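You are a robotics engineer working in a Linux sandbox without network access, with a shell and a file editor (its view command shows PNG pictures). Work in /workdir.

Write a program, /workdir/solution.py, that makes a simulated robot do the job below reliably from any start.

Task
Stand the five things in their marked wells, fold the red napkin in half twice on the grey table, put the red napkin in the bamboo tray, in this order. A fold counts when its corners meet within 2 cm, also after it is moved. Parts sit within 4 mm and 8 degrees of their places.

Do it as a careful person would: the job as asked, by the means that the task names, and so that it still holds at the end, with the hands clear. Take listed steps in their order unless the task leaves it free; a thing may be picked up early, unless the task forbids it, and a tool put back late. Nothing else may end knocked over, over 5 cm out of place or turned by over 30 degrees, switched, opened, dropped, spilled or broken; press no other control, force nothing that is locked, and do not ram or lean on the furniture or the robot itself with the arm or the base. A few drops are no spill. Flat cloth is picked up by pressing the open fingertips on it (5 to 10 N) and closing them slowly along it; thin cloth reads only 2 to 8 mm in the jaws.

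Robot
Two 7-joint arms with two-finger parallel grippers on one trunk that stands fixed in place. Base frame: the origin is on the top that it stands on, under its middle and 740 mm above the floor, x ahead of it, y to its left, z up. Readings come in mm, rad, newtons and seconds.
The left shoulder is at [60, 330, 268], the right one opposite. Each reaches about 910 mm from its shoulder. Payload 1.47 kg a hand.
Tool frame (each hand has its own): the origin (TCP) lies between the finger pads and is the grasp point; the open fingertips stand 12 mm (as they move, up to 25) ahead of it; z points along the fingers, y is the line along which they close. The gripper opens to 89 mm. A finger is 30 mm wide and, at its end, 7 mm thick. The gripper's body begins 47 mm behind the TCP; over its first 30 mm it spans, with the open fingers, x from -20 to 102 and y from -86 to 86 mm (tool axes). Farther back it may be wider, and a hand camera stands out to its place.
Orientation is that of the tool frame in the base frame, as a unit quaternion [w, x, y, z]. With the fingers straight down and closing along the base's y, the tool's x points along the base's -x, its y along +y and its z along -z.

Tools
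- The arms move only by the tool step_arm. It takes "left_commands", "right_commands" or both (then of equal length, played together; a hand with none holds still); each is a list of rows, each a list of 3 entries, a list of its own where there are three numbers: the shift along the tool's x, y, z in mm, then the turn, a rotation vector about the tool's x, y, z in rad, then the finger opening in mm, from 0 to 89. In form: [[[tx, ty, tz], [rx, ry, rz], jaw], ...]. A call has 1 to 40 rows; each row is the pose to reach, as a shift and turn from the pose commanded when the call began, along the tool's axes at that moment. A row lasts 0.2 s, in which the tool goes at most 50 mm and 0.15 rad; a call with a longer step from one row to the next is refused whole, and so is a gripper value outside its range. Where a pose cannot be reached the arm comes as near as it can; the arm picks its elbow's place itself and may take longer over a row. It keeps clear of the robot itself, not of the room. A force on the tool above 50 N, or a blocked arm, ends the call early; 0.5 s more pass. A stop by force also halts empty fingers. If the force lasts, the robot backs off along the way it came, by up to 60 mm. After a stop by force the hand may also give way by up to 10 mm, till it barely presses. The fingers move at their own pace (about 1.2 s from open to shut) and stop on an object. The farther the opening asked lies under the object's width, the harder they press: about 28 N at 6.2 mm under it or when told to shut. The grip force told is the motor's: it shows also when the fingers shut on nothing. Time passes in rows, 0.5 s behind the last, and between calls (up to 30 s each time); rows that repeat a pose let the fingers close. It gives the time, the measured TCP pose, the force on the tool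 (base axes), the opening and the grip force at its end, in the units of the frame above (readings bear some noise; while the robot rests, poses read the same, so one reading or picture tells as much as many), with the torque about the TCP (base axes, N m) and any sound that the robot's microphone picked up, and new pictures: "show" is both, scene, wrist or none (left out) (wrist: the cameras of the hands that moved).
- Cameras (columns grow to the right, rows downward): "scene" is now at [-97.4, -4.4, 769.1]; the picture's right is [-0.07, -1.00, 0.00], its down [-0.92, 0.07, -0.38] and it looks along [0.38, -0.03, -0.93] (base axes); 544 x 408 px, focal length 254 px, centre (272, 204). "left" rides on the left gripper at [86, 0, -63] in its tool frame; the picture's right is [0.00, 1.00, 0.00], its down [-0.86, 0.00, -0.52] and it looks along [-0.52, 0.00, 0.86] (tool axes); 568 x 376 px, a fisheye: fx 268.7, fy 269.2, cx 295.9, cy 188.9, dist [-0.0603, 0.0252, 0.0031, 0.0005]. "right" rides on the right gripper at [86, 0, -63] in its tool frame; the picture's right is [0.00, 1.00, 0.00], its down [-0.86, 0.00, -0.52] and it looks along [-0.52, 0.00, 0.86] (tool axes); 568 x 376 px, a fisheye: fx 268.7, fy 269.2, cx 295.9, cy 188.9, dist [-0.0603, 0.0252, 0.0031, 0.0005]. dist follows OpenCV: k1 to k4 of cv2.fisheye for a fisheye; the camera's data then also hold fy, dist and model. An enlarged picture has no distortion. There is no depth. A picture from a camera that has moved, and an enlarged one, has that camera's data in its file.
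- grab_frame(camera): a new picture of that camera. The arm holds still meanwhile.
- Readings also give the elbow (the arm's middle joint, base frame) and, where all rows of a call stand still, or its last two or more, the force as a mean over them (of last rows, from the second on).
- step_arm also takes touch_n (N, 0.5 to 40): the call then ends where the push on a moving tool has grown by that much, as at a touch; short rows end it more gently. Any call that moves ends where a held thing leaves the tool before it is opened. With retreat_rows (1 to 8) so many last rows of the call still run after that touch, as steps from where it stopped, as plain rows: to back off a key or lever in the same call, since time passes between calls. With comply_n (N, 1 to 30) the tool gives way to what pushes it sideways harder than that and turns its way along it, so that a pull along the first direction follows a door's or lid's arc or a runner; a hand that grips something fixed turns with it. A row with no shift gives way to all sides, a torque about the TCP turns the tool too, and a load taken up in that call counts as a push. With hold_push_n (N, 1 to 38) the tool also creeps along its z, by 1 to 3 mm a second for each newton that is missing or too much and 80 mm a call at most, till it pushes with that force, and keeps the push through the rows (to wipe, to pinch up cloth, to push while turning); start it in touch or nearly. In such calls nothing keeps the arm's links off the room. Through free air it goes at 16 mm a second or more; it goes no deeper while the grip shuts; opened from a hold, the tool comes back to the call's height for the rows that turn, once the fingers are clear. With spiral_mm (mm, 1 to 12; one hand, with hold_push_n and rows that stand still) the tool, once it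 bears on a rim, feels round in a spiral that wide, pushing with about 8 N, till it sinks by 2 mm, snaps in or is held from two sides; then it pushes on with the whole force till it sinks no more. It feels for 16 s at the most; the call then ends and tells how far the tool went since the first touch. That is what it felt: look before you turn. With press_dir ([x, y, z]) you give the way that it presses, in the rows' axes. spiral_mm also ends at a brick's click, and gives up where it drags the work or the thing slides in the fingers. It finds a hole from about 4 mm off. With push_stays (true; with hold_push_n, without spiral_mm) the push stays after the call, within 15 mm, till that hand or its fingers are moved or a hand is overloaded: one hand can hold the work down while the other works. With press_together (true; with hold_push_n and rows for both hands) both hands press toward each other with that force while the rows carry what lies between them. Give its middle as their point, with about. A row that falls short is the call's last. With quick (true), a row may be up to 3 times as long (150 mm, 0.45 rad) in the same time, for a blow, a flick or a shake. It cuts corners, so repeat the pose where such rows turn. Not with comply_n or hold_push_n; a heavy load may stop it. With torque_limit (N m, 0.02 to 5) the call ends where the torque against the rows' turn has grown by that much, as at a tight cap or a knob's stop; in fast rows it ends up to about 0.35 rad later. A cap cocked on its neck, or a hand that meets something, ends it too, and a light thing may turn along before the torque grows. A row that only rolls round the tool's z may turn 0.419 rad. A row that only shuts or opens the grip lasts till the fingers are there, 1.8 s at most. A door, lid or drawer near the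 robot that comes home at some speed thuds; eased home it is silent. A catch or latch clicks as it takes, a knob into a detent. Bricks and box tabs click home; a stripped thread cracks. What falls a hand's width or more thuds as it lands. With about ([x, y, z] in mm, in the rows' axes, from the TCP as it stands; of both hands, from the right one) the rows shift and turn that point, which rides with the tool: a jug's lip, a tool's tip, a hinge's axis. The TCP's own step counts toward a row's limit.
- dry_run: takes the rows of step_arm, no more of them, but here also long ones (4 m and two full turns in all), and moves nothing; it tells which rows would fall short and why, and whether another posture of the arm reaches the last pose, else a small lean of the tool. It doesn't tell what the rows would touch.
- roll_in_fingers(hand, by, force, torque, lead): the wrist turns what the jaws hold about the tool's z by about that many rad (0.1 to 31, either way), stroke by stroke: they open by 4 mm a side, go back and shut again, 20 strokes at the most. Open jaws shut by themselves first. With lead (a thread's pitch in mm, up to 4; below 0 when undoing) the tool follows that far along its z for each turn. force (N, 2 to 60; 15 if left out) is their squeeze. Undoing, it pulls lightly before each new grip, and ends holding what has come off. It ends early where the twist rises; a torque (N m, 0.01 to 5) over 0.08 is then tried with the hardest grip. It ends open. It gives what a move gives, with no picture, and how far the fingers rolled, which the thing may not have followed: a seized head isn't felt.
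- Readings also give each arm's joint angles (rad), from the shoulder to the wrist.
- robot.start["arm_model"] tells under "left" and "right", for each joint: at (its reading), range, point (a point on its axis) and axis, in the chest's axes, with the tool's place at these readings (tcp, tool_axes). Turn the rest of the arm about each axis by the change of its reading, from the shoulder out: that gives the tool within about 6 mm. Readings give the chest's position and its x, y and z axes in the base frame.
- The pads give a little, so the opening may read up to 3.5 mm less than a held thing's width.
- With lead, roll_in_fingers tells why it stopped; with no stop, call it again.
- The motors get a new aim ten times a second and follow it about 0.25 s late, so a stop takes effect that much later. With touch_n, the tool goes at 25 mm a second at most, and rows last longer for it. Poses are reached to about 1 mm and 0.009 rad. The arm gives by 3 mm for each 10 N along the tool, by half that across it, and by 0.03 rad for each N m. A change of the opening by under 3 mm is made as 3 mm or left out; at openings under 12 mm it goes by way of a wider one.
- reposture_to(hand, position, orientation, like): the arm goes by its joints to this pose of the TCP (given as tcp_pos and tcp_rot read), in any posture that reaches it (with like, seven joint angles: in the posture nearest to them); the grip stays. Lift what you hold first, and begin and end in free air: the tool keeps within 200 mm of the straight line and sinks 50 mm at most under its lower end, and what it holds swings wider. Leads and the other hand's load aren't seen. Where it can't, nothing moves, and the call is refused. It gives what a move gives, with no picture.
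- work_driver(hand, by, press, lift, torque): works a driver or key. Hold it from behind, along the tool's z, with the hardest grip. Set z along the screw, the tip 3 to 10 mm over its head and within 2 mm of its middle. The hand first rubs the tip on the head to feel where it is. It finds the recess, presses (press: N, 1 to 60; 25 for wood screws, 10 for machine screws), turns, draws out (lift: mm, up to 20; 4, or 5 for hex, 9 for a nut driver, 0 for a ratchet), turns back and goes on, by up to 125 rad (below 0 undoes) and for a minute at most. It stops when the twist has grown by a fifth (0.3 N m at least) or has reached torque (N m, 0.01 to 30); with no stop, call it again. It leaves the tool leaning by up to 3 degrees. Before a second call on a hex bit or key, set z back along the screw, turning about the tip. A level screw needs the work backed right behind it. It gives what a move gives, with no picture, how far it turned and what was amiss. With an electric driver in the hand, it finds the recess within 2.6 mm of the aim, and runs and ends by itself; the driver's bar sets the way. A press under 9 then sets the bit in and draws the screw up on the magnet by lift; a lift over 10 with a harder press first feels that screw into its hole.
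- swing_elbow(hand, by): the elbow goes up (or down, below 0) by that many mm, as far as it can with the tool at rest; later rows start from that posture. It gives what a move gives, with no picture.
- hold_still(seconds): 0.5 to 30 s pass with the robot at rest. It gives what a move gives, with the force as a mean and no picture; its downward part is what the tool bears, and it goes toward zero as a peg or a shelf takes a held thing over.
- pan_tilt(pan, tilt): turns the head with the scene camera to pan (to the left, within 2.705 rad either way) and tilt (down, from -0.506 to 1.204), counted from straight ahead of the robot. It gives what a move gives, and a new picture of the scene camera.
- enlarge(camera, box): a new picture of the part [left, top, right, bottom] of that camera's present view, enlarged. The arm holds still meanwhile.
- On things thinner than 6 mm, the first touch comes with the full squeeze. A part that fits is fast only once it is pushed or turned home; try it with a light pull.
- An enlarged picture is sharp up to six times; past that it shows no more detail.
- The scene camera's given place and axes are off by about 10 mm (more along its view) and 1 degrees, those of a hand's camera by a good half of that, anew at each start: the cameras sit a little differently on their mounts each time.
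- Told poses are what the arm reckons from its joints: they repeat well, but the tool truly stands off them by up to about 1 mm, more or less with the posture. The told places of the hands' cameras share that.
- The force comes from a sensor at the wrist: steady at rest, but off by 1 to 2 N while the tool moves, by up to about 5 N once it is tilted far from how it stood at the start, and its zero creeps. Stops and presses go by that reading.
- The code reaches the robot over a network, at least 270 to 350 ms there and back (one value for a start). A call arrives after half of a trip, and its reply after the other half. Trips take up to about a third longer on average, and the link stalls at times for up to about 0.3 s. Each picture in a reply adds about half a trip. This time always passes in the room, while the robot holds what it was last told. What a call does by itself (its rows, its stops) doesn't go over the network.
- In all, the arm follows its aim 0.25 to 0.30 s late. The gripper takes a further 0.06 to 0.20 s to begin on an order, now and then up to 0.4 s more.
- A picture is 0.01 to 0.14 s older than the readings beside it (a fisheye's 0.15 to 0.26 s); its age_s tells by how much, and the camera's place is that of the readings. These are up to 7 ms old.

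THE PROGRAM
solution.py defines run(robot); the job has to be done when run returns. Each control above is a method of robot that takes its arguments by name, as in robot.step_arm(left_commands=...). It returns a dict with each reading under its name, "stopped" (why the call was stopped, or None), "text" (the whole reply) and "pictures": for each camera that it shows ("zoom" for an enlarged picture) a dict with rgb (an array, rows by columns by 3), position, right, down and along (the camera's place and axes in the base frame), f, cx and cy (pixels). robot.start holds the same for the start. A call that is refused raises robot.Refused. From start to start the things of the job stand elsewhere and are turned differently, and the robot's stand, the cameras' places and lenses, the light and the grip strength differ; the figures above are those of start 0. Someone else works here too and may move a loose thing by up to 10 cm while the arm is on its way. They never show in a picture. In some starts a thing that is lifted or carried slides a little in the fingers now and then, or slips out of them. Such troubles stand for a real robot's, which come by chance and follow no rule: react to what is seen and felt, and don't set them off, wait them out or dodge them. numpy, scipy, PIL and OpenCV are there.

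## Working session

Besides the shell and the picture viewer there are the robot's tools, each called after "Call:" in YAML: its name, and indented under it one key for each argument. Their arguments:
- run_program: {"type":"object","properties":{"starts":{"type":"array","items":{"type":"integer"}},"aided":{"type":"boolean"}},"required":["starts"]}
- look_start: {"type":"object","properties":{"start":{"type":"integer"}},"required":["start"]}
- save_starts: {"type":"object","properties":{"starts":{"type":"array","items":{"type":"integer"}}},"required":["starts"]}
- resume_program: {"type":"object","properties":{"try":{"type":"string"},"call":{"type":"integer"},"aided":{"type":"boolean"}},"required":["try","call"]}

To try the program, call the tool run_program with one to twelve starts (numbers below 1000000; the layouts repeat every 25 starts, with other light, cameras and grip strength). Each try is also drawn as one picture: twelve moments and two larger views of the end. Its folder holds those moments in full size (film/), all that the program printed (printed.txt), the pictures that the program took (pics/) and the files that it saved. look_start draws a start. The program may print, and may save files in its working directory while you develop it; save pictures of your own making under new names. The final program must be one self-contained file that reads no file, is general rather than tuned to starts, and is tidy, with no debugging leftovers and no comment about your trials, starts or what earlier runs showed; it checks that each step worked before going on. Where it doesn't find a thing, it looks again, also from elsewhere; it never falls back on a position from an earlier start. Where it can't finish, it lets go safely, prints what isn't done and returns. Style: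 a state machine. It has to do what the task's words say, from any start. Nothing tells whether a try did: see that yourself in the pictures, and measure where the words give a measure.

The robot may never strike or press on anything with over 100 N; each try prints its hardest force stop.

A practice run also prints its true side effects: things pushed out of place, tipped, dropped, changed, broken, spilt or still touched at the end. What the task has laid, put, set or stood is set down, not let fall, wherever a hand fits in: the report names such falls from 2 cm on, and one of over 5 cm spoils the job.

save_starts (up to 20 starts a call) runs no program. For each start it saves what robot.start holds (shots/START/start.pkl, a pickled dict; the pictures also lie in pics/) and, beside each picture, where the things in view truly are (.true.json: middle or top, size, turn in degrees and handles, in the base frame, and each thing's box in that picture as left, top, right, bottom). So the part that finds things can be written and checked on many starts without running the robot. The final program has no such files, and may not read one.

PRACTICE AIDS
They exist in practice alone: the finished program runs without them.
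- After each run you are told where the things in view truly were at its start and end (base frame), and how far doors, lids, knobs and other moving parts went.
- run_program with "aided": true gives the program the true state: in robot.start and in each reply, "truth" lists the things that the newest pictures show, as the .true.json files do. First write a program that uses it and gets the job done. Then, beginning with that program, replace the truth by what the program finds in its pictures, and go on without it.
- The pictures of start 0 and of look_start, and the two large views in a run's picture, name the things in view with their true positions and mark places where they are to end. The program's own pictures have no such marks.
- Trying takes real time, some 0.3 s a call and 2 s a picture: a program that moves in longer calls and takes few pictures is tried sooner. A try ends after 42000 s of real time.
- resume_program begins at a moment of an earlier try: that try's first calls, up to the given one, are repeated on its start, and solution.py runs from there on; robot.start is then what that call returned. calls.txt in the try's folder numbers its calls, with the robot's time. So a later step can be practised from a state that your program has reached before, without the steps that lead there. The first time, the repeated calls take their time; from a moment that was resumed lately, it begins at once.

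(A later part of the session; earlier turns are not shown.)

View /workdir/pics/m.png

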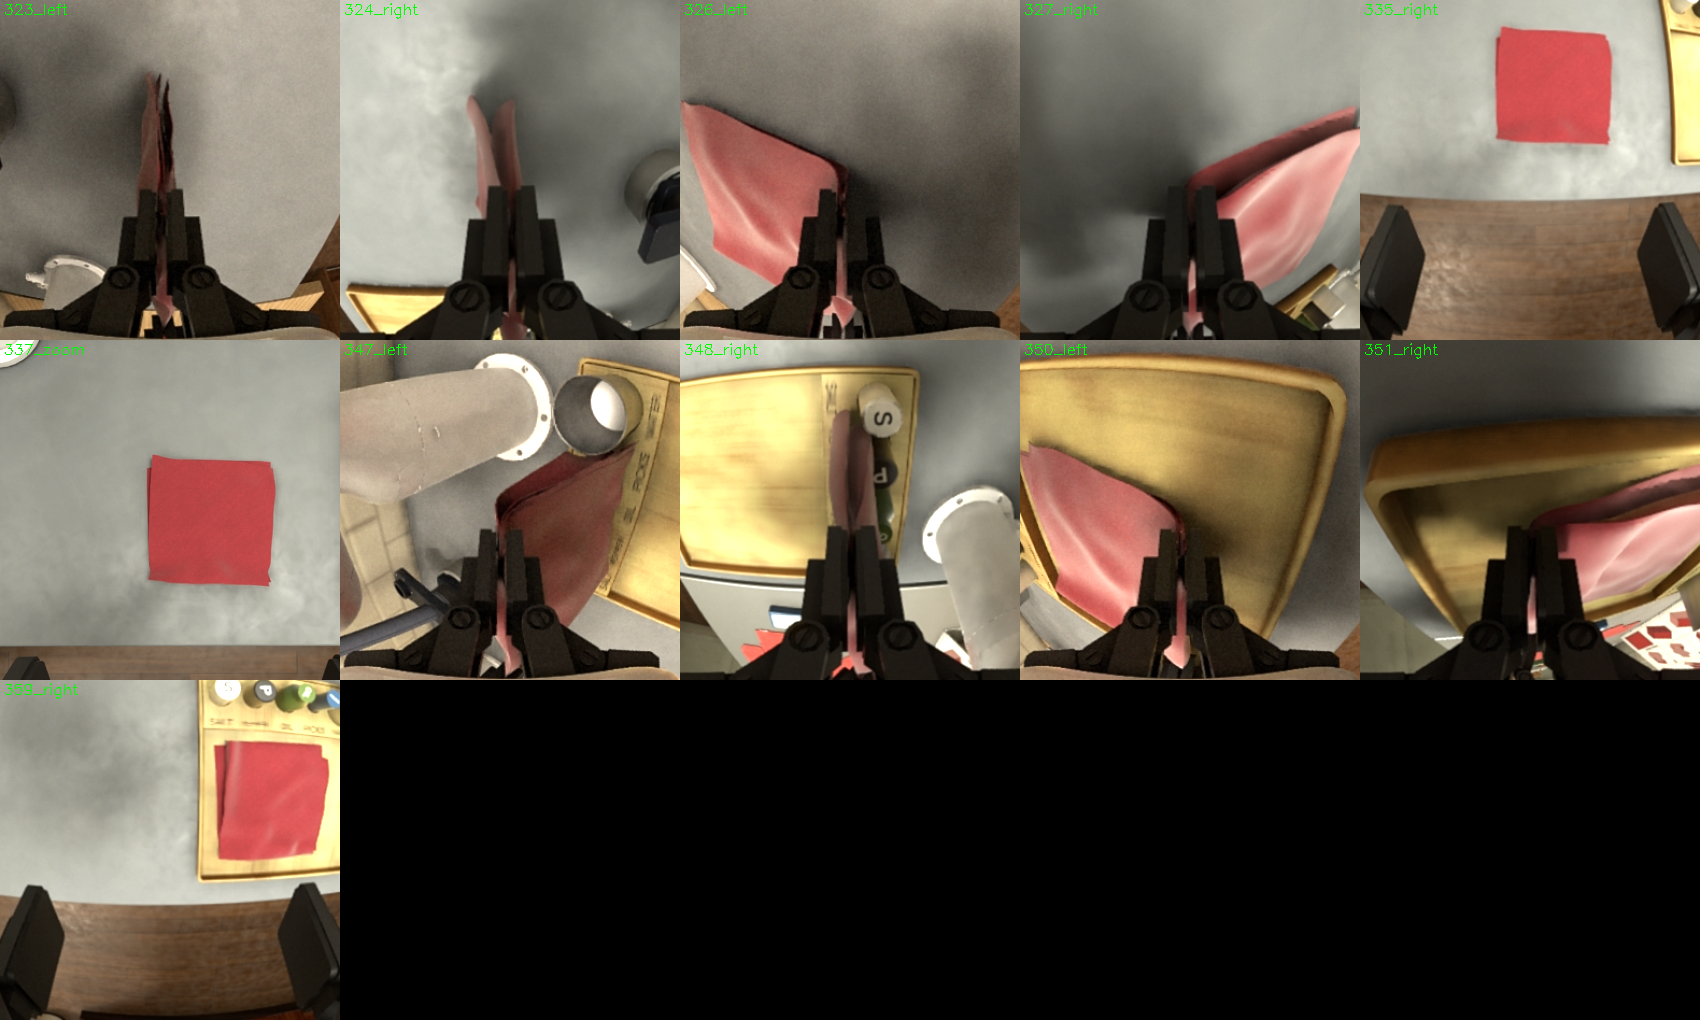

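```bash
cd /workdir && ls && wc -l src/*.py && cat build.py && cat src/a_motion.py
```

```text
build.py
dev
pics
runs
shots
solution.py
src
start0
tab.py
  397 src/a_motion.py
  226 src/b_vision.py
  143 src/c_things.py
  123 src/d_cloth.py
  185 src/e_hands.py
  266 src/f_job.py
 1340 total
"""build.py [dev tail files...]: concatenates src/*.py (and dev tails) into solution.py"""
import sys,glob
text=''.join(open(f).read() for f in sorted(glob.glob('src/*.py')))
for f in sys.argv[1:]: text+='\n\n'+open(f).read()
open('solution.py','w').write(text); compile(text,'solution.py','exec'); print(len(text.split('\n')),'lines')
from collections import Counter
from dataclasses import dataclass, replace
from functools import lru_cache
from itertools import combinations, islice, permutations, product

import cv2
import numpy as np
from scipy.optimize import least_squares
from scipy.spatial.transform import Rotation

PI = np.pi
HANDS = ("left", "right")
UP = np.array([0.0, 0.0, 1.0])

# Lengths are in mm and angles in rad, in the base frame. A hand's pose is the array
# [x, y, z, heading, pitch, roll]: heading is the way its camera side faces. A positive pitch
# swings the fingers from straight down toward that way, a positive roll to the left of it.

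WALL_X = -115.0         # no part of an arm's axis goes farther back than this
FOOT_ROOM = 74.0        # the hand stays this far from the axis of an arm's foot
FINGERTIP = 23.5        # nearly shut fingertips stand this far ahead of the TCP
GIVE = 0.3              # of an arm along its tool, for each newton
HOVER = 170.0           # at this height a hand is clear of all that stands on the table
LEFT_PARK = np.array([0, -0.1, -0.8, 2.0, 0, 1.3, -2.0])    # joint angles, clear of the tray


class Trouble(Exception):
    """A step did not work out."""


# ---------------------------------------------------------------- geometry

def unit(angle):
    return np.array([np.cos(angle), np.sin(angle)])


def angle_of(vector):
    return float(np.arctan2(vector[1], vector[0]))


def wrap(angle):
    return (angle + PI) % (2 * PI) - PI


def length(vector):
    return np.linalg.norm(vector, axis=-1)


def turned(points, angle):
    """Plane points turned about the origin."""
    c, s = np.cos(angle), np.sin(angle)
    return np.asarray(points) @ np.array([[c, s], [-s, c]])


def at_height(points, z):
    points = np.asarray(points, float)
    return np.concatenate([points, np.zeros(points.shape[:-1] + (1,)) + z], axis=-1)


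def ring(count):
    return unit(np.arange(count) * 2 * PI / count).T


def matrix_of(rotvec):
    return cv2.Rodrigues(np.asarray(rotvec, float))[0]


def rotvec_of(matrix):
    return Rotation.from_matrix(matrix).as_rotvec()


def pose_of(xy, z, heading, pitch=0.0, roll=0.0):
    return np.array([xy[0], xy[1], z, heading, pitch, roll], float)


def axes_of(pose):
    """The tool's axes as the columns of a matrix."""
    (c, s), (cp, sp), (cr, sr) = unit(pose[3:]).T
    pitched = np.array([[cp * c, s, sp * c], [cp * s, -c, sp * s], [sp, 0.0, -cp]])
    return pitched @ [[1, 0, 0], [0, cr, -sr], [0, sr, cr]]


def raised(pose, by):
    return pose + [0, 0, by, 0, 0, 0]


def hovering(pose):
    return raised(pose, max(0.0, HOVER - pose[2]))


def shifted(pose, by):
    return pose + [by[0], by[1], 0, 0, 0, 0]


def steps_between(start, goal, stride, turn=0.14):
    """Poses from after start up to goal, at most stride and turn apart."""
    change = goal - start
    count = int(np.ceil(max(length(change[:3]) / stride, length(change[3:]) / turn, 1)))
    return [start + change * (i + 1) / count for i in range(count)]


@lru_cache
def hand_points(opening):
    """Points all over the fingers, knuckles and the body's near end, in the tool frame."""
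    half = opening / 2
    parts = [((-15, 15), (half, half + 8), (6, FINGERTIP)),
             ((-15, 15), (half, half + 13), (-20, 5)),
             ((-15, 15), (half, half + 20), (-33, -20)),
             ((-15, 15), (half, half + 32), (-47, -34)),
             ((-20, 20), (0, max(half + 42, 60)), (-77, -47)),
             ((-42, 42), (0, 55), (-140, -80))]
    points = []
    for part in parts:
        lines = [np.linspace(a, b, int(np.ceil((b - a) / 11)) + 1) for a, b in part]
        points.append(np.stack(np.meshgrid(*lines), -1).reshape(-1, 3))
    points = np.vstack(points)
    return np.vstack([points, points * [1, -1, 1]])


def paced(starts, goals, stride):
    """Straight tracks of equal length that bring each hand through its goals, all in step."""
    tracks = {hand: [starts[hand]] for hand in goals}
    for stage in zip(*goals.values()):
        count = max(len(steps_between(track[-1], goal, stride)) for track, goal in zip(tracks.values(), stage))
        for track, goal in zip(tracks.values(), stage):
            track += list(np.linspace(track[-1], goal, count + 1)[1:])
    return {hand: track[1:] for hand, track in tracks.items()}


# ---------------------------------------------------------------- arms

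HAND_BALLS = np.array([[0, 0, 0, 25], [0, 28, -55, 32], [0, -28, -55, 32], [70, 0, -65, 36],
                       [0, 0, -110, 48], [0, 0, -180, 48]])     # middle and radius, in the tool frame


class Arm:
    """Kinematics of one arm, to foresee where its joints and its elbow will go."""

    def __init__(self, model, chest):
        self.zero = np.array(model["at"])
        self.low, self.high = np.array(model["range"]).T
        self.points = np.array(model["point"]) + chest
        self.axes = np.array(model["axis"]) / length(model["axis"])[:, None]
        self.tcp = np.array(model["tcp"]) + chest
        self.tool = np.array(model["tool_axes"]).T
        self.foot = self.points[0, :2]

    def forward(self, joints):
        """The TCP, the tool's axes, and a point and the direction of each joint's axis."""
        turn, shift = np.eye(3), np.zeros(3)
        points, axes = np.empty((7, 3)), np.empty((7, 3))
        for i in range(7):
            points[i], axes[i] = turn @ self.points[i] + shift, turn @ self.axes[i]
            step = matrix_of(axes[i] * (joints[i] - self.zero[i]))
            turn, shift = step @ turn, step @ (shift - points[i]) + points[i]
        return turn @ self.tcp + shift, turn @ self.tool, points, axes

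    def solve(self, pose, joints, free=np.ones(7), rounds=10):
        """Joint angles for the pose by least change of the free joints, or None."""
        want, usable = axes_of(pose), free
        for _ in range(rounds):
            tcp, tool, points, axes = self.forward(joints)
            error = np.r_[(pose[:3] - tcp) / 300, cv2.Rodrigues(want @ tool.T)[0].ravel()]
            if np.abs(error).max() < 2e-3:
                return joints
            jacobian = np.vstack([np.cross(axes, tcp - points).T / 300, axes.T]) * usable
            change = jacobian.T @ np.linalg.solve(jacobian @ jacobian.T + 1e-4 * np.eye(6), error)
            wanted = joints + change / max(1.0, 2 * np.abs(change).max())
            joints = np.clip(wanted, self.low + 0.05, self.high - 0.05)
            usable = usable * (joints == wanted)
        return None

    def is_sound(self, joints):
        """Whether there is such a posture and its elbow is off the wall."""
        return joints is not None and self.forward(joints)[2][2:5, 0].min() > WALL_X

    def posture(self, pose):
        """Joint angles for the pose with the elbow as straight up as it can be, or None."""
        wrist = pose[:3] - 247 * axes_of(pose)[:, 2]
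        bearing, side = angle_of(wrist[:2] - self.foot), np.sign(self.axes[0, 2])
        seed = np.array([side * bearing, 0, 0, 2.0, 0, 1.1, side * wrap(bearing - pose[3])])
        joints = self.solve(pose, seed, np.array([1, 1, 0, 1, 1, 1, 1]), 30)
        joints = self.solve(pose, seed, rounds=30) if joints is None else joints
        return joints if self.is_sound(joints) else None

    def follow(self, joints, poses):
        """Joint angles after the poses are followed in turn; None if that is unsound."""
        for pose in poses:
            joints = self.solve(pose, joints)
            if not self.is_sound(joints):
                return None
        return joints

    def meets_wall(self, joints, poses):
        """Whether following the poses would swing the elbow back toward the wall."""
        limit = min(WALL_X - 20, self.forward(joints)[2][2:5, 0].min() - 5)
        for pose in poses:
            joints = self.solve(pose, joints)
            if joints is None or self.forward(joints)[2][2:5, 0].min() < limit:
                return joints is not None
        return False

    def foot_room(self, pose, opening):
        """How near the hand comes to the axis of its own arm's foot."""
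        return length((hand_points(opening) @ axes_of(pose).T + pose[:3])[:, :2] - self.foot).min()

    def balls(self, joints):
        """Balls that fill the arm and its hand, as rows of middle and radius."""
        tcp, tool, points, _ = self.forward(joints)
        links = [np.linspace(points[a], points[b], 6) for a, b in ((1, 3), (3, 5))]
        column = np.linspace(at_height(self.foot, 0), points[1], 5)
        return np.vstack([np.c_[np.vstack([column, *links]), np.full(17, 48)],
                          np.c_[HAND_BALLS[:, :3] @ tool.T + tcp, HAND_BALLS[:, 3]]])

    def elbow_lean(self, joints):
        """How far the elbow stands beside the upright plane through shoulder and wrist."""
        points = self.forward(joints)[2][:, :2] - self.foot
        return abs(turned(points[3], -angle_of(points[4]))[1])


class Rig:
    """The robot's controls in terms of poses in the base frame."""

    def __init__(self, robot):
        self.robot = robot
        self.reading = robot.start
        chest = np.array(robot.start["chest position"])
        self.arms = {hand: Arm(robot.start["arm_model"][hand], chest) for hand in HANDS}
        self.jaw = {hand: min(89.0, self.gap(hand)) for hand in HANDS}
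        self.aim = {hand: self.measured(hand) for hand in HANDS}
        self.fix = {camera: np.zeros(6) for camera in HANDS + ("scene",)}

    def gap(self, hand):
        return float(self.reading[hand + "_finger_gap"])

    def force(self, hand):
        return np.array(self.reading[hand + "_force"], float)

    def joints(self, hand):
        return np.array(self.reading[hand + "_joint angles"], float)

    def measured(self, hand):
        w, x, y, z = self.reading[hand + "_tcp_rot"]
        return (np.array(self.reading[hand + "_tcp_pos"], float),
                Rotation.from_quat([x, y, z, w]).as_matrix())

    def pose(self, hand):
        """The pose last commanded."""
        place, axes = self.aim[hand]
        return np.r_[place, angle_of(axes[:, 0]), np.arcsin(axes[2, 0]), np.arctan2(-axes[2, 1], -axes[2, 2])]

    def rows(self, hand, poses, jaws):
        place, axes = self.aim[hand]
        return [[(axes.T @ (pose[:3] - place)).tolist(),
                 rotvec_of(axes.T @ axes_of(pose)).tolist(), float(jaw)]
                for pose, jaw in zip(poses, jaws)]

    def play(self, tracks, jaws=None, **options):
        """Plays a list of poses for each hand, together. Returns why it stopped, or None.

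        jaws gives a hand one opening, or one for each pose.
        """
        if any(self.arms[hand].meets_wall(self.joints(hand), poses) for hand, poses in tracks.items()):
            return "an elbow would meet the wall"
        count = max(len(poses) for poses in tracks.values())
        jaws = {hand: np.zeros(count) + (jaws or {}).get(hand, self.jaw[hand]) for hand in tracks}
        first = 0
        while first < count:
            last = min(count, first + 40)
            while max(abs(poses[last - 1][3] - poses[first][3]) for poses in tracks.values()) > 2.7:
                last -= 1
            commands = {hand + "_commands": self.rows(hand, poses[first:last], jaws[hand][first:last])
                        for hand, poses in tracks.items()}
            self.reading = self.robot.step_arm(**commands, **options)
            stopped = self.reading["stopped"]
            for hand, poses in tracks.items():
                self.jaw[hand] = float(jaws[hand][last - 1])
                self.aim[hand] = poses[last - 1][:3].copy(), axes_of(poses[last - 1])
                if "hold_push_n" in options and not stopped:
                    self.aim[hand][0][2] = self.measured(hand)[0][2] - GIVE * self.force(hand)[2]
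                elif stopped or self.lag(hand) > 6:
                    self.aim[hand] = self.measured(hand)
            if stopped:
                return stopped
            first = last
        return None

    def lag(self, hand):
        return float(length(self.measured(hand)[0] - self.aim[hand][0]))

    def lines(self, goals, stride=45.0):
        """Tracks in straight lines through each hand's goals, turning the short way to the first."""
        starts = {hand: self.pose(hand) for hand in goals}
        for hand, start in starts.items():
            start[3] = goals[hand][0][3] + wrap(start[3] - goals[hand][0][3])
        return paced(starts, goals, stride)

    def move(self, goals, stride=45.0, jaw=None):
        """Moves the hands in straight lines through their goals, and checks that they arrive."""
        stopped = self.play(self.lines(goals, stride), None if jaw is None else dict.fromkeys(goals, jaw))
        if stopped or any(length(self.measured(hand)[0] - poses[-1][:3]) > 6 for hand, poses in goals.items()):
            raise Trouble(stopped or "a hand fell short of its goal")

    def feel(self, goals, stride, force):
        """Moves the hands slowly toward their goals. Returns whether they met something."""
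        return bool(self.play(self.lines(goals, stride), touch_n=force))

    def set_jaws(self, hands, opening):
        self.play({hand: [self.pose(hand)] for hand in hands}, dict.fromkeys(hands, opening))

    def reaches(self, goals):
        """Whether the robot itself finds each hand's goals in reach, taken in turn."""
        commands = {hand + "_commands": self.rows(hand, poses, [self.jaw[hand]] * len(poses))
                    for hand, poses in goals.items()}
        return "short" not in self.robot.dry_run(**commands)["text"]

    def room_along(self, goals):
        """The least room between the arms while the hands go through their goals.

        It is below zero where an arm cannot follow.
        """
        tracks = paced({hand: poses[0] for hand, poses in goals.items()}, goals, 70)
        joints = {hand: self.arms[hand].posture(poses[0]) for hand, poses in goals.items()}
        room = np.inf
        for stage in zip(*tracks.values()):
            for hand, pose in zip(tracks, stage):
                if joints[hand] is not None:
                    joints[hand] = self.arms[hand].follow(joints[hand], [pose])
                if joints[hand] is None:
                    return -np.inf
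            if len(joints) == 2:
                one, other = (self.arms[hand].balls(joints[hand]) for hand in HANDS)
                room = min(room, (length(one[:, None, :3] - other[:, :3]) - one[:, 3:] - other[:, 3]).min())
            if room < 0:
                break
        return room

    def repose(self, hand, joints):
        """Brings an arm into a posture by its joints, through free air."""
        place, axes = self.arms[hand].forward(joints)[:2]
        x, y, z, w = Rotation.from_matrix(axes).as_quat()
        try:
            self.reading = self.robot.reposture_to(hand=hand, position=place.tolist(),
                                                   orientation=[w, x, y, z], like=joints.tolist())
        except self.robot.Refused as refusal:
            raise Trouble(f"the {hand} arm cannot change its posture: {refusal}")
        self.aim[hand] = place, axes
        if self.reading["stopped"] or self.lag(hand) > 6:
            self.aim[hand] = self.measured(hand)
            raise Trouble(f"the {hand} arm did not arrive")

    def park_left(self):
        if np.abs(self.joints("left") - LEFT_PARK).max() > 0.3:
            self.repose("left", LEFT_PARK)

    def route(self, hand, goal):
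        """A straight way to the goal that keeps the arm sound and its elbow up, or None."""
        arm, poses = self.arms[hand], self.lines({hand: [goal]})[hand]
        joints = arm.follow(self.joints(hand), poses)
        return poses if joints is not None and arm.elbow_lean(joints) < 90 else None

    def travel(self, hand, goal, jaw=None):
        """Takes an empty hand to a pose in free air: straight if it can, else by its joints."""
        poses = self.route(hand, goal)
        if poses is None or self.play({hand: poses}, None if jaw is None else {hand: jaw}) \
                or length(self.measured(hand)[0] - goal[:3]) > 6:
            joints = self.arms[hand].posture(goal)
            if joints is None:
                raise Trouble(f"the {hand} hand cannot reach its goal")
            self.repose(hand, joints)
            if jaw is not None and abs(jaw - self.gap(hand)) > 2:
                self.set_jaws([hand], jaw)

    def look(self, camera, around=None):
        """A new picture at rest: the whole view, or enlarged so that it just holds the points."""
        self.reading = self.robot.hold_still(seconds=0.5)
        if around is None:
            picture = self.robot.grab_frame(camera=camera)["pictures"][camera]
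        else:
            whole = self.foreseen(camera)
            pixels = whole.project(np.asarray(around, float))
            size = np.array(whole.rgb.shape[1::-1])
            box = np.r_[np.clip(pixels.min(0), 0, size - 20), np.clip(pixels.max(0) + 1, 20, size)]
            picture = self.robot.enlarge(camera=camera, box=[int(v) for v in box])["pictures"]["zoom"]
        return View(picture, self.fix[camera], self.hand_of(camera))

    def hand_of(self, camera):
        return (*self.measured(camera), self.gap(camera)) if camera in HANDS else None

    def foreseen(self, camera):
        """The camera's view from where it is now, with the picture taken at the start."""
        picture = dict(self.robot.start["pictures"][camera])
        if camera in HANDS:
            place, axes = self.measured(camera)
            picture["position"] = place + axes @ CAMERA_PLACE
            picture["right"], picture["down"], picture["along"] = CAMERA_AXES @ axes.T
        return View(picture, self.fix[camera])
```

```bash
cd /workdir && cat src/d_cloth.py src/e_hands.py
```

```text
# ---------------------------------------------------------------- the napkin

CLOTH_PLAN = Plan((20, -520), (560, 480), 1.0)
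OUTLINE_STEP = 2.0
SIDE = 332.0            # of the open napkin


def redness_of(view):
    """Above zero where a pixel has the napkin's colour; yellow and brown stay below."""
    shades = shades_of(view)
    return shades[..., 1] + np.minimum(shades[..., 2], 0.1)


def evenly(loop, step):
    """A closed line, drawn anew with points about step apart."""
    loop = np.vstack([loop, loop[:1]])
    run = np.r_[0, np.cumsum(length(np.diff(loop, axis=0)))]
    stops = np.linspace(0, run[-1], int(run[-1] / step), endpoint=False)
    return np.stack([np.interp(stops, run, loop[:, k]) for k in (0, 1)], -1)


def area_of(loop):
    """The area within a closed line; below zero if it runs clockwise."""
    return cv2.contourArea(np.asarray(loop, np.float32), True)


def napkin_outline(view, z=1.0):
    """The outline of the largest red patch at that height, anticlockwise, or None."""
    red = CLOTH_PLAN.draw(view, redness_of(view) * view.open_part(), z)
    level = np.clip(0.45 * cv2.dilate(red, np.ones((7, 7))), 0.17, 0.6)
    patch = cv2.morphologyEx((red > level).astype(np.uint8), cv2.MORPH_CLOSE, np.ones((3, 3)))
    loops = cv2.findContours(patch, cv2.RETR_EXTERNAL, cv2.CHAIN_APPROX_NONE)[0]
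    loop = max(loops, key=cv2.contourArea, default=None)
    if loop is None or cv2.contourArea(loop) < 8000:
        return None
    loop = evenly(CLOTH_PLAN.place_of(loop[:, 0]), OUTLINE_STEP)
    return loop if area_of(loop) > 0 else loop[::-1]


def fit_line(points):
    """A point on the best line, its direction from the first point on, and the points' scatter."""
    middle = points.mean(0)
    way = np.linalg.svd(points - middle, full_matrices=False)[2][0]
    way = way * np.sign(way @ (points[-1] - points[0]))
    return middle, way, float(np.std((points - middle) @ [-way[1], way[0]]))


def crossing(one, other):
    """Where two lines meet, each given as a point and a direction."""
    along = np.linalg.lstsq(np.array([one[1], -other[1]]).T, other[0] - one[0], rcond=None)[0]
    return one[0] + along[0] * one[1]


def distances(points, loop):
    return length(points[:, None] - loop).min(1)


@dataclass
class Tip:
    """A place where the outline juts out. trust is 1 for a flat, square corner of the cloth."""
    place: np.ndarray
    edges: dict     # the ways in which the outline runs on (1) and back (-1) from it
    trust: float
    index: int      # in the outline


def tips_of(outline, others):
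    """The outline's tips. The outlines from other views part from it where the cloth is raised."""
    before, after = outline - np.roll(outline, 10, 0), np.roll(outline, -10, 0) - outline
    bend = wrap(np.arctan2(after[:, 1], after[:, 0]) - np.arctan2(before[:, 1], before[:, 0]))
    tips = []
    while len(tips) < 8 and bend.max() > 0.3:
        best = bend.argmax()
        near = np.roll(outline, 20 - best, 0)[:41]
        bend[np.arange(best - 20, best + 21) % len(bend)] = 0
        arrival, departure = fit_line(near[:17]), fit_line(near[-17:])
        skew = wrap(angle_of(departure[1]) - angle_of(arrival[1])) - PI / 2
        bluntness = distances(crossing(arrival, departure)[None], near)[0]
        parallax = np.mean([distances(near[10:31], other).mean() for other in others])
        doubts = np.array([skew / 0.3, bluntness / 5, max(arrival[2], departure[2]) / 1.2, parallax / 2])
        place = crossing(arrival, departure) if bluntness < 6 else near[20]
        edges = {1: angle_of(departure[1]), -1: angle_of(-arrival[1])}
        tips.append(Tip(place, edges, 1 / (1 + doubts @ doubts / 2), best))
        tips[-1].doubts = doubts
    return tips


def square_of(outline):
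    """The four corners, anticlockwise, of the four-sided figure that best fits the outline,
    and how far the outline strays from it."""
    box = cv2.boxPoints(cv2.minAreaRect(outline.astype(np.float32))).astype(float)
    corners = box if area_of(box) > 0 else box[::-1]
    for _ in range(2):
        ends = [length(outline - corner).argmin() for corner in corners]
        sides = [np.roll(outline, -a, 0)[:(b - a) % len(outline)] for a, b in zip(ends, np.roll(ends, -1))]
        if min(len(side) for side in sides) < 25:
            return corners, np.inf
        lines = [fit_line(side[3:-3]) for side in sides]
        corners = np.array([crossing(lines[i - 1], lines[i]) for i in range(4)])
    frame = evenly(corners, OUTLINE_STEP)
    return corners, max(distances(outline, frame).max(), distances(frame, outline).max())


def middle_line(outline, tips):
    """The ends of the line that halves the napkin, measured off from a side that lies smooth, or None."""
    half, found = int(SIDE / 2 / OUTLINE_STEP), []
    for first, second in permutations(tips, 2):
        edge = np.roll(outline, -first.index, 0)[:(second.index - first.index) % len(outline)]
        if not 0.9 < len(edge) / 2 / half < 1.15:
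            continue
        sides = (np.roll(outline[::-1], first.index, 0)[:half + 15], np.roll(outline, -second.index, 0)[:half + 15])
        lines = [fit_line(points[3:-3]) for points in (edge, *sides)]
        flaws = np.array([(length(second.place - first.place) - SIDE) / 10,
                          *[line[2] / 3 for line in lines], *[lines[0][1] @ line[1] / 0.12 for line in lines[1:]],
                          *[0.25 / tip.trust for tip in (first, second)]])
        ends = [side[np.abs(length(side - tip.place) - SIDE / 2).argmin()]
                for side, tip in zip(sides, (first, second))]
        print('   flaws', first.place, second.place, flaws)
        if np.abs(flaws).max() < 1:
            found.append((flaws @ flaws, np.array(ends)))
    return min(found, key=lambda entry: entry[0])[1] if found and area_of(outline) > 0.8 * SIDE ** 2 else None


# ---------------------------------------------------------------- handling cloth

ON_TABLE = 25.5         # the TCP's height when shut fingertips rest on the table
OVER_CLOTH = 33.0
PINCH_OPENING = 32.0
PINCH_FORCE = 7.0
STRIP_X = 318.0         # the middle of the strip along y on which the napkin is spread

SHOULDERS = {"left": (60, 330, 268), "right": (60, -330, 268)}

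# A stage is a dict with a pose for each hand that takes part in a move.


def goals_of(*stages):
    return {hand: [stage[hand] for stage in stages] for hand in stages[0]}


def middle_of(stage):
    return np.mean([pose[:2] for pose in stage.values()], axis=0)


def span_of(stage):
    """From the right hand to the left one; zero if only one takes part."""
    poses = list(stage.values())
    return poses[0][:2] - poses[-1][:2]


def widened(stage, apart):
    """The stage with the hands that far apart."""
    middle, scale = middle_of(stage), apart / max(length(span_of(stage)), 1.0)
    return {hand: shifted(pose, (pose[:2] - middle) * (scale - 1)) for hand, pose in stage.items()}


@dataclass
class Course:
    """How hanging cloth is laid out: the hands drag it along way, sinking, until they are at end."""
    end: np.ndarray
    way: float
    drop: float         # how far the cloth hangs below the fingertips
    heading: float      # of the hands, or the opposite of it
    lean: float = 0.0   # of the fingers toward the trailing cloth, at the end
    floor: float = 0.0

    def leaning(self, hand, xy, z, heading, lean=0.0):
        """A hand's pose; near to or far from its shoulder it leans more, which eases the reach."""
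        reach = np.r_[xy + 247 * np.sin(lean) * unit(self.way), z + 247 * np.cos(lean)] - SHOULDERS[hand]
        excess = max(0.0, length(reach) - 600) + min(0.0, length(reach[:2]) - min(210 + z / 2, 310))
        swing = excess / 230 * unit(angle_of(reach)) - lean * unit(self.way)
        return pose_of(xy, z, heading, *turned(swing, -heading))

    def lifting(self, pinches, apart):
        """Stages from the pinches up, and round until the cloth hangs across the course's start."""
        middle, start = middle_of(pinches), self.end - (self.drop + 45) * unit(self.way)
        turn = 0.0
        if len(pinches) == 2:
            across = PI / 4 + (self.way + PI / 4) % PI
            turn = across - PI / 2 - wrap(angle_of(span_of(pinches)) - PI / 2)
        top, stages = self.floor + self.drop + 48, []
        for share, rise in ((0, 0.2), (0, 0.5), (0.08, 0.8), (0.3, 1), (0.65, 1), (1, 1)):
            stages.append({hand: self.leaning(
                hand, middle + share * (start - middle) + turned(pose[:2] - middle, share * turn),
                pose[2] + rise * (top - pose[2]),
                pose[3] + share * (turn + wrap(2 * (self.heading - pose[3] - turn)) / 2))
                for hand, pose in widened(pinches, apart).items()})
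        return stages

    def laying(self, hanging):
        """Stages from hanging, down and along, so that the cloth trails behind the hands."""
        drop, run = self.drop, self.drop + 45
        return [{hand: self.leaning(hand, pose[:2] + ahead * unit(self.way), self.floor + z, pose[3],
                                    self.lean * ahead / run) for hand, pose in hanging.items()}
                for ahead, z in ((0, drop + 48), (20, drop + 24), (70, drop - 5), (run - 25, 55), (run, 37))]


@dataclass
class Handling:
    """A plan for pinching the cloth, lifting it and laying it out anew."""
    pinches: dict
    course: Course
    apart: float        # the hands, while they lift
    widest: float       # and at the most, when they have pulled the cloth taut

    def stages(self):
        lifting = self.course.lifting(self.pinches, self.apart)
        return [{hand: hovering(pose) for hand, pose in self.pinches.items()}, self.pinches,
                *lifting, *self.course.laying(widened(lifting[-1], self.widest))]

    def turned_hands(self):
        """The same plan for each way round that the hands can be."""
        for turns in product((0, PI), repeat=len(self.pinches)):
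            yield replace(self, pinches={hand: pose + [0, 0, 0, turn, 0, 0]
                                         for (hand, pose), turn in zip(self.pinches.items(), turns)})


def roomiest(rig, plans):
    """Those ways to carry out the plans that the arms can follow, the roomiest first."""
    plans = [way for plan in plans for way in plan.turned_hands()]
    rooms = [rig.room_along(goals_of(*plan.stages())) for plan in plans]
    return [plans[i] for i in np.argsort(rooms)[::-1] if rooms[i] > 5]


def corner_pinch(tip, side):
    """A pinch at a tip that closes along the edge that leaves it (side 1) or comes to it (-1)."""
    along = tip.edges[side]
    inward = along + side * PI / 2
    return pose_of(tip.place + 23 * unit(along) + 14 * unit(inward), OVER_CLOTH, inward)


def spreading(pinches, side, limit):
    """Lays the cloth along the strip, toward side of y, and keeps it short of y = limit."""
    end = limit if side > 0 else limit - 340
    course = Course(np.array([STRIP_X, end]), side * PI / 2, SIDE - 30, PI / 2)
    return Handling(pinches, course, min(length(span_of(pinches)) - 20, 215), SIDE - 50)


def spreadings(first, second, limit):
    """Plans for spreading the cloth, same face up, by two tips in their order on the outline."""
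    one, other = corner_pinch(first, 1), corner_pinch(second, -1)
    return [spreading({"left": one, "right": other}, -1, limit),
            spreading({"left": other, "right": one}, 1, limit)]


def halvings(ends, end, way, floor=0.0):
    """Plans for lifting the cloth by the line between two places on its edges, so that it hangs doubled."""
    along = angle_of(ends[1] - ends[0])
    poses = [pose_of(end + side * 16 * unit(along), OVER_CLOTH, along) for end, side in zip(ends, (1, -1))]
    apart = length(poses[0][:2] - poses[1][:2]) - 3
    course = Course(np.array(end), way, SIDE / 2 - 16, way + PI / 2, 0.5, floor)
    return [Handling(dict(zip(HANDS, order)), course, apart, apart) for order in (poses, poses[::-1])]


def take_up_position(rig, plans):
    """Brings the hands over the pinches of the first plan that the robot can carry out."""
    for plan in islice(plans, 10):
        stages = plan.stages()
        try:
            rig.park_left()
            rig.travel("right", stages[0].get("right", LOOKOUTS[0]), PINCH_OPENING)
            if "left" in stages[0]:
                rig.travel("left", stages[0]["left"], PINCH_OPENING)
        except Trouble:
            continue
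        if rig.reaches(goals_of(*stages)):
            return plan
    raise Trouble("there is no way to take hold of the napkin")


def pinch_cloth(rig, pinches, opening=PINCH_OPENING, force=PINCH_FORCE, drift=(0, 0)):
    """Presses the open fingertips on the cloth and shuts them along it, while the hands drift."""
    rig.move(goals_of({hand: raised(pose, 25) for hand, pose in pinches.items()}, pinches), 35, opening)
    openings = np.r_[[opening] * 7, np.linspace(opening, 0, int(opening / 5) + 1)[1:], 0]
    rig.play({hand: [shifted(rig.pose(hand), np.multiply(drift, 1 - now / opening)) for now in openings]
              for hand in pinches}, dict.fromkeys(pinches, openings), hold_push_n=force)
    rig.play({hand: [raised(rig.pose(hand), 14)] for hand in pinches})
    rig.aim.update({hand: rig.measured(hand) for hand in pinches})


def holds_cloth(rig, hand):
    return 0.8 < rig.gap(hand) < 16


def carry_cloth(rig, stages, stride):
    rig.move(goals_of(*stages), stride)
    for hand in stages[0]:
        if not holds_cloth(rig, hand):
            raise Trouble(f"the {hand} hand does not hold the napkin")


def smooth_out(rig, hands):
    """Undoes corner pinches: the fingers open pressed on the cloth, the outer one drawing the corner out."""
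    stage = {hand: rig.pose(hand) for hand in hands}
    apart = length(span_of(stage))
    openings = np.r_[np.zeros(7), np.linspace(0, 36, 10), 36]
    stages = [widened(stage, apart + opening * 1.1) for opening in openings]
    rig.play(goals_of(*stages), dict.fromkeys(hands, openings), hold_push_n=4)


def lift_off(rig, hands, aside=(0, 0)):
    poses = {hand: shifted(rig.pose(hand), aside) for hand in hands}
    stages = [{hand: raised(pose, 12) for hand, pose in poses.items()},
              *({hand: pose_of(pose, z, pose[3]) for hand, pose in poses.items()} for z in (100, HOVER))]
    if rig.play(rig.lines(goals_of(*stages), 35)):
        rig.move(goals_of(*stages[1:]), 35)
```

```bash
cd /workdir && cat src/f_job.py
```

```text
# ---------------------------------------------------------------- the job

# Poses of the right hand from which its camera looks.
LOOKOUTS = (pose_of((323, -200), 315, PI, 0.3), pose_of((450, -80), 320, PI, 0.54),
            pose_of((323, 100), 315, PI, 0.3))
OVERVIEWS = (pose_of((510, -330), 250, 2.85, 0.92), pose_of((440, -540), 260, 2.05, 0.92),
             pose_of((450, -100), 260, -2.1, 0.92))
WELL_VIEWS = (((-50, -20), 130, -0.3, 0.0), ((-90, -60), 140, 1.7, 0.6), ((-10, -40), 170, 2.97, 0.54))

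MOST_TROUBLES = 14
MOST_SPREADS = 5


class Job:
    """The state machine: each state is a method that returns the next one."""

    def __init__(self, robot):
        self.rig = Rig(robot)
        self.troubles = 0
        self.tray = None                # x, y, turn
        self.wells = {}                 # label: number of its well
        self.waiting = list(KINDS)      # the things that are not in their wells yet
        self.places = {}                # kind: where it stands on the table
        self.held = None                # the thing in the right hand
        self.grip = None                # the pose in which it was gripped
        self.upright = None             # its axis, in the tool frame
        self.spreads = 0
        self.folds = 0                  # that the napkin was seen to have
        self.tips = []
        self.corners = None             # of the napkin's outline, once that has four sides
        self.stowed = False

    def run(self):
        state = self.locate_tray
        while state:
            try:
                state = state()
            except (Trouble, self.rig.robot.Refused) as trouble:
                print("Trouble:", trouble)
                self.troubles += 1
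                state = self.recover if self.troubles <= MOST_TROUBLES + 2 else None
        self.report()

    def report(self):
        undone = [f"the {kind.name} is not in its well" for kind in self.waiting]
        undone += ["the napkin is not folded twice"] * (self.folds < 2)
        undone += ["the napkin is not in the tray"] * (not self.stowed)
        print("Not done: " + "; ".join(undone) + "." if undone else "The job is done.")

    # ---- after trouble

    def recover(self):
        """Sets down what the hands hold, lifts them clear, and starts over from looking."""
        rig = self.rig
        if self.held and self.still_held():
            self.put_back()
        self.held = None
        pinching = [hand for hand in HANDS if 0.8 < rig.gap(hand) < 16]
        if pinching:
            rig.feel({hand: [raised(rig.pose(hand), OVER_CLOTH + 10 - rig.pose(hand)[2])]
                      for hand in pinching}, 5, 5)
        for hand in HANDS:
            if rig.gap(hand) < 80:
                rig.set_jaws([hand], min(89.0, max(30.0, rig.gap(hand) + 14)))
        rig.play(rig.lines({hand: [hovering(rig.pose(hand))] for hand in HANDS}, 25))
        return self.locate_tray if self.troubles < MOST_TROUBLES else None

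    def still_held(self):
        return abs(self.rig.gap("right") - 2 * self.held.radius + 1) < 4.5

    def put_back(self):
        """Stands the held thing where it was taken from."""
        rig, pose = self.rig, self.rig.pose("right")
        way = carry_poses(self.held, self.grip, self.well_of(self.held), pose[3])
        lifted = raised(pose, max(0.0, way[0][2] - pose[2]))
        by_the_middle = [way[1]] if pose[1] > way[1][1] else []
        rig.move({"right": [lifted, *by_the_middle, way[0], raised(self.grip, 30)]}, 30)
        rig.feel({"right": [raised(self.grip, -8)]}, 3, 3)

    # ---- the tray

    def locate_tray(self):
        self.rig.park_left()
        for pose in (*LOOKOUTS[::-1], *OVERVIEWS):
            self.rig.travel("right", pose, 89)
            tray = find_tray(self.rig.look("right"))
            if tray is not None:
                self.tray = tray
                return self.measure_wells if self.waiting else self.survey_napkin
        raise Trouble("the tray does not show")

    def measure_wells(self):
        """Sees the empty wells from three sides, which also tells how the hand's camera sits."""
        rig, sightings, fix = self.rig, [], self.rig.fix["right"]
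        empty = [self.wells[kind.label] for kind in self.waiting] if self.wells else list(range(5))
        for offset, z, heading, pitch in WELL_VIEWS:
            pose = pose_of(on_tray(self.tray, offset), z, heading + self.tray[2], pitch)
            rig.travel("right", hovering(pose) if len(empty) < 5 else pose, 89)
            wells, reach = on_tray(self.tray, WELLS), 14 if sightings or self.wells else 35
            around = corners_of(wells.min(0) - reach - 25, wells.max(0) + reach + 25)
            view = rig.look("right", at_height(around, WELL_TOP))
            found = find_wells(view, self.tray, empty, reach)
            if len(found) >= (1 if self.wells else 3):
                sightings.append((view, list(found), view.project(at_height(list(found.values()), WELL_TOP))))
                self.tray, rig.fix["right"], miss = calibrate(sightings, self.tray, fix, bool(self.wells))
                if miss > 3:
                    rig.fix["right"] = fix
                    raise Trouble("the wells do not lie in their row")
        if len(sightings) < (1 if self.wells else 3):
            raise Trouble("the wells do not show")
        self.wells = self.wells or read_labels(view, self.tray)
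        return self.survey_things

    def well_of(self, kind):
        return on_tray(self.tray, WELLS[self.wells[kind.label]])

    # ---- the five things

    def survey_things(self):
        """Finds the things that still stand on the table."""
        views, plan = [], Plan((40, -560), (540, 100), 2.0)
        free = ((length(plan.places) > 120) & (beyond_tray(self.tray, plan.places) > 5)
                & (length(plan.places - self.rig.arms["right"].foot) > 75))
        for pose in (*OVERVIEWS, *LOOKOUTS[:2]):
            self.rig.travel("right", pose, 89)
            views.append(self.rig.look("right"))
            if len(views) > 1:
                self.places = find_things(views, self.waiting, plan, free)
                if len(self.places) == len(self.waiting):
                    break
        if not self.places:
            raise Trouble(f"the {self.waiting[0].name} does not show")
        return self.pick

    def approach(self):
        """Brings the open hand near a thing that it can grip. Returns its kind, hold and heading."""
        rig, placing = self.rig, PLACING_HEADING + self.tray[2]
        for kind, place in self.places.items():
            ways = ways_to_grip(rig.arms["right"], kind, self.places, self.well_of(kind), placing)
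            for hold, heading in islice(ways, 12):
                grip = grip_pose(hold, place, 0.0, heading)
                try:
                    rig.travel("right", approach_pose(grip), kind.opening)
                except Trouble:
                    continue
                carry = carry_poses(hold, grip, self.well_of(kind), placing)
                if rig.reaches({"right": [raised(grip, 40), grip, *carry[:2]]}):
                    return kind, hold, heading
        raise Trouble("there is no way to grip a thing")

    def pick(self):
        rig = self.rig
        kind, hold, heading = self.approach()
        place = trace_top(rig.look("right"), kind, self.places[kind], 0.0, 9.0)
        if place is None:
            raise Trouble(f"the {kind.name} is not where it was seen")
        self.grip = grip_pose(hold, place, 0.0, heading)
        rig.move({"right": [raised(self.grip, 60), self.grip]}, 22)
        rig.set_jaws(["right"], 2 * kind.radius - 8)
        self.held, self.upright = hold, rig.measured("right")[1].T @ UP
        if not self.still_held():
            raise Trouble(f"the {kind.name} is not in the fingers")
        return self.carry

    def carry(self):
        way = carry_poses(self.held, self.grip, self.well_of(self.held), PLACING_HEADING + self.tray[2])
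        self.rig.move({"right": way}, 35)
        if not self.still_held():
            raise Trouble(f"the {self.held.name} has left the fingers")
        return self.place

    def aim_at_well(self):
        """The pose that has the held thing's foot over its well, from one picture of both."""
        rig, kind = self.rig, self.held
        number, pose = self.wells[kind.label], rig.pose("right")
        top = pose[:2] + kind.reach * unit(pose[3])
        view = rig.look("right", np.vstack([
            at_height(top + ring(8) * (kind.top + 10), CARRY_HEIGHT + kind.height),
            at_height(self.well_of(kind) + ring(8) * (kind.top + 20), WELL_TOP)]))
        well = find_wells(view, self.tray, [number], 6).get(number)
        top = trace_top(view, kind, top, CARRY_HEIGHT, 6.0, np.ones(view.rgb.shape[:2], np.float32))
        if well is None or top is None:
            raise Trouble(f"the {kind.name} and its well do not both show")
        self.tray[:2] += well - self.well_of(kind)
        foot = top - kind.height * (rig.measured("right")[1] @ self.upright)[:2]
        return shifted(pose, well - foot)

    def place(self):
        """Lowers the thing by touch; where it meets the rim, it is tried a little to each side."""
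        rig, kind, above = self.rig, self.held, self.aim_at_well()
        low = raised(above, WELL_TOP + 8 - CARRY_HEIGHT)
        seat = raised(above, TRAY_FLOOR - CARRY_HEIGHT)
        rig.move({"right": [above, raised(low, 10)]}, 25)
        for offset in ((0, 0), *(2.0 * ring(6))):
            rig.move({"right": [shifted(low, offset)]}, 5)
            rig.feel({"right": [raised(shifted(seat, offset), -4)]}, 2.5, 3)
            if not self.still_held():
                raise Trouble(f"the {kind.name} has left the fingers")
            if rig.measured("right")[0][2] - seat[2] < 8:
                rig.set_jaws(["right"], 2 * kind.radius + 12)
                rig.move({"right": [shifted(above, offset)]}, 25)
                return self.check_seat
            rig.move({"right": [shifted(low, offset)]}, 10)
        raise Trouble(f"the {kind.name} does not go into its well")

    def check_seat(self):
        """Looks for the thing's top over its well, from farther back if it does not show."""
        rig, kind, self.held = self.rig, self.held, None
        pose = rig.pose("right")
        for back, up in ((0, 0), (40, 20), (20, 70)):
            rig.travel("right", raised(shifted(pose, -back * unit(pose[3])), up), 89 if back else None)
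            top = trace_top(rig.look("right"), kind, self.well_of(kind), TRAY_FLOOR, 5.0)
            if top is not None and length(top - self.well_of(kind)) < 5:
                self.waiting = [other for other in self.waiting if other.name != kind.name]
                return self.survey_things if self.waiting else self.survey_napkin
        raise Trouble(f"the {kind.name} does not show in its well")

    # ---- the napkin

    def napkin_outlines(self, count):
        """The napkin's outline from that many sides."""
        self.rig.park_left()
        outlines = []
        for pose in (*LOOKOUTS, *OVERVIEWS):
            self.rig.travel("right", pose, 89)
            outline = napkin_outline(self.rig.look("right"))
            outlines += [] if outline is None else [outline]
            if len(outlines) == count:
                return outlines
        raise Trouble("the napkin does not show")

    def survey_napkin(self):
        outlines = self.napkin_outlines(3)
        self.folds = 0
        self.corners, stray = square_of(outlines[1])
        sides = length(self.corners - np.roll(self.corners, 1, 0))
        if stray < 9 and sides.min() > max(250, 0.95 * sides.max()):
            return self.fold_once
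        self.tips = tips_of(outlines[1], outlines[::2])
        return self.spread if self.spreads < MOST_SPREADS else None

    def spread(self):
        """Hangs the napkin from two of its tips, pulls it taut and lays it out on the table."""
        rig = self.rig
        self.spreads += 1
        start = min(75.0, on_tray(self.tray, corners_of(-TRAY_SIZE / 2, TRAY_SIZE / 2))[:, 1].min() - 25)
        pinches = take_up_position(rig, ways_to_spread(rig, self.tips, start))[0]
        pinch_cloth(rig, pinches)
        stages = lifting_stages(pinches, start)
        carry_cloth(rig, stages, 30)
        hanging = stages[-1]
        if len(pinches) == 2:
            rig.feel(goals_of(stretched(hanging, WIDEST)), 2.5, 3.5)
            hanging = stretched(hanging, rig.pose("right")[0] - rig.pose("left")[0] - 8)
        carry_cloth(rig, [hanging, *laying_stages(hanging, start)], 25)
        release_cloth(rig, pinches)
        return self.survey_napkin

    def fold_once(self):
        return None


def run(robot):
    Job(robot).run()
```

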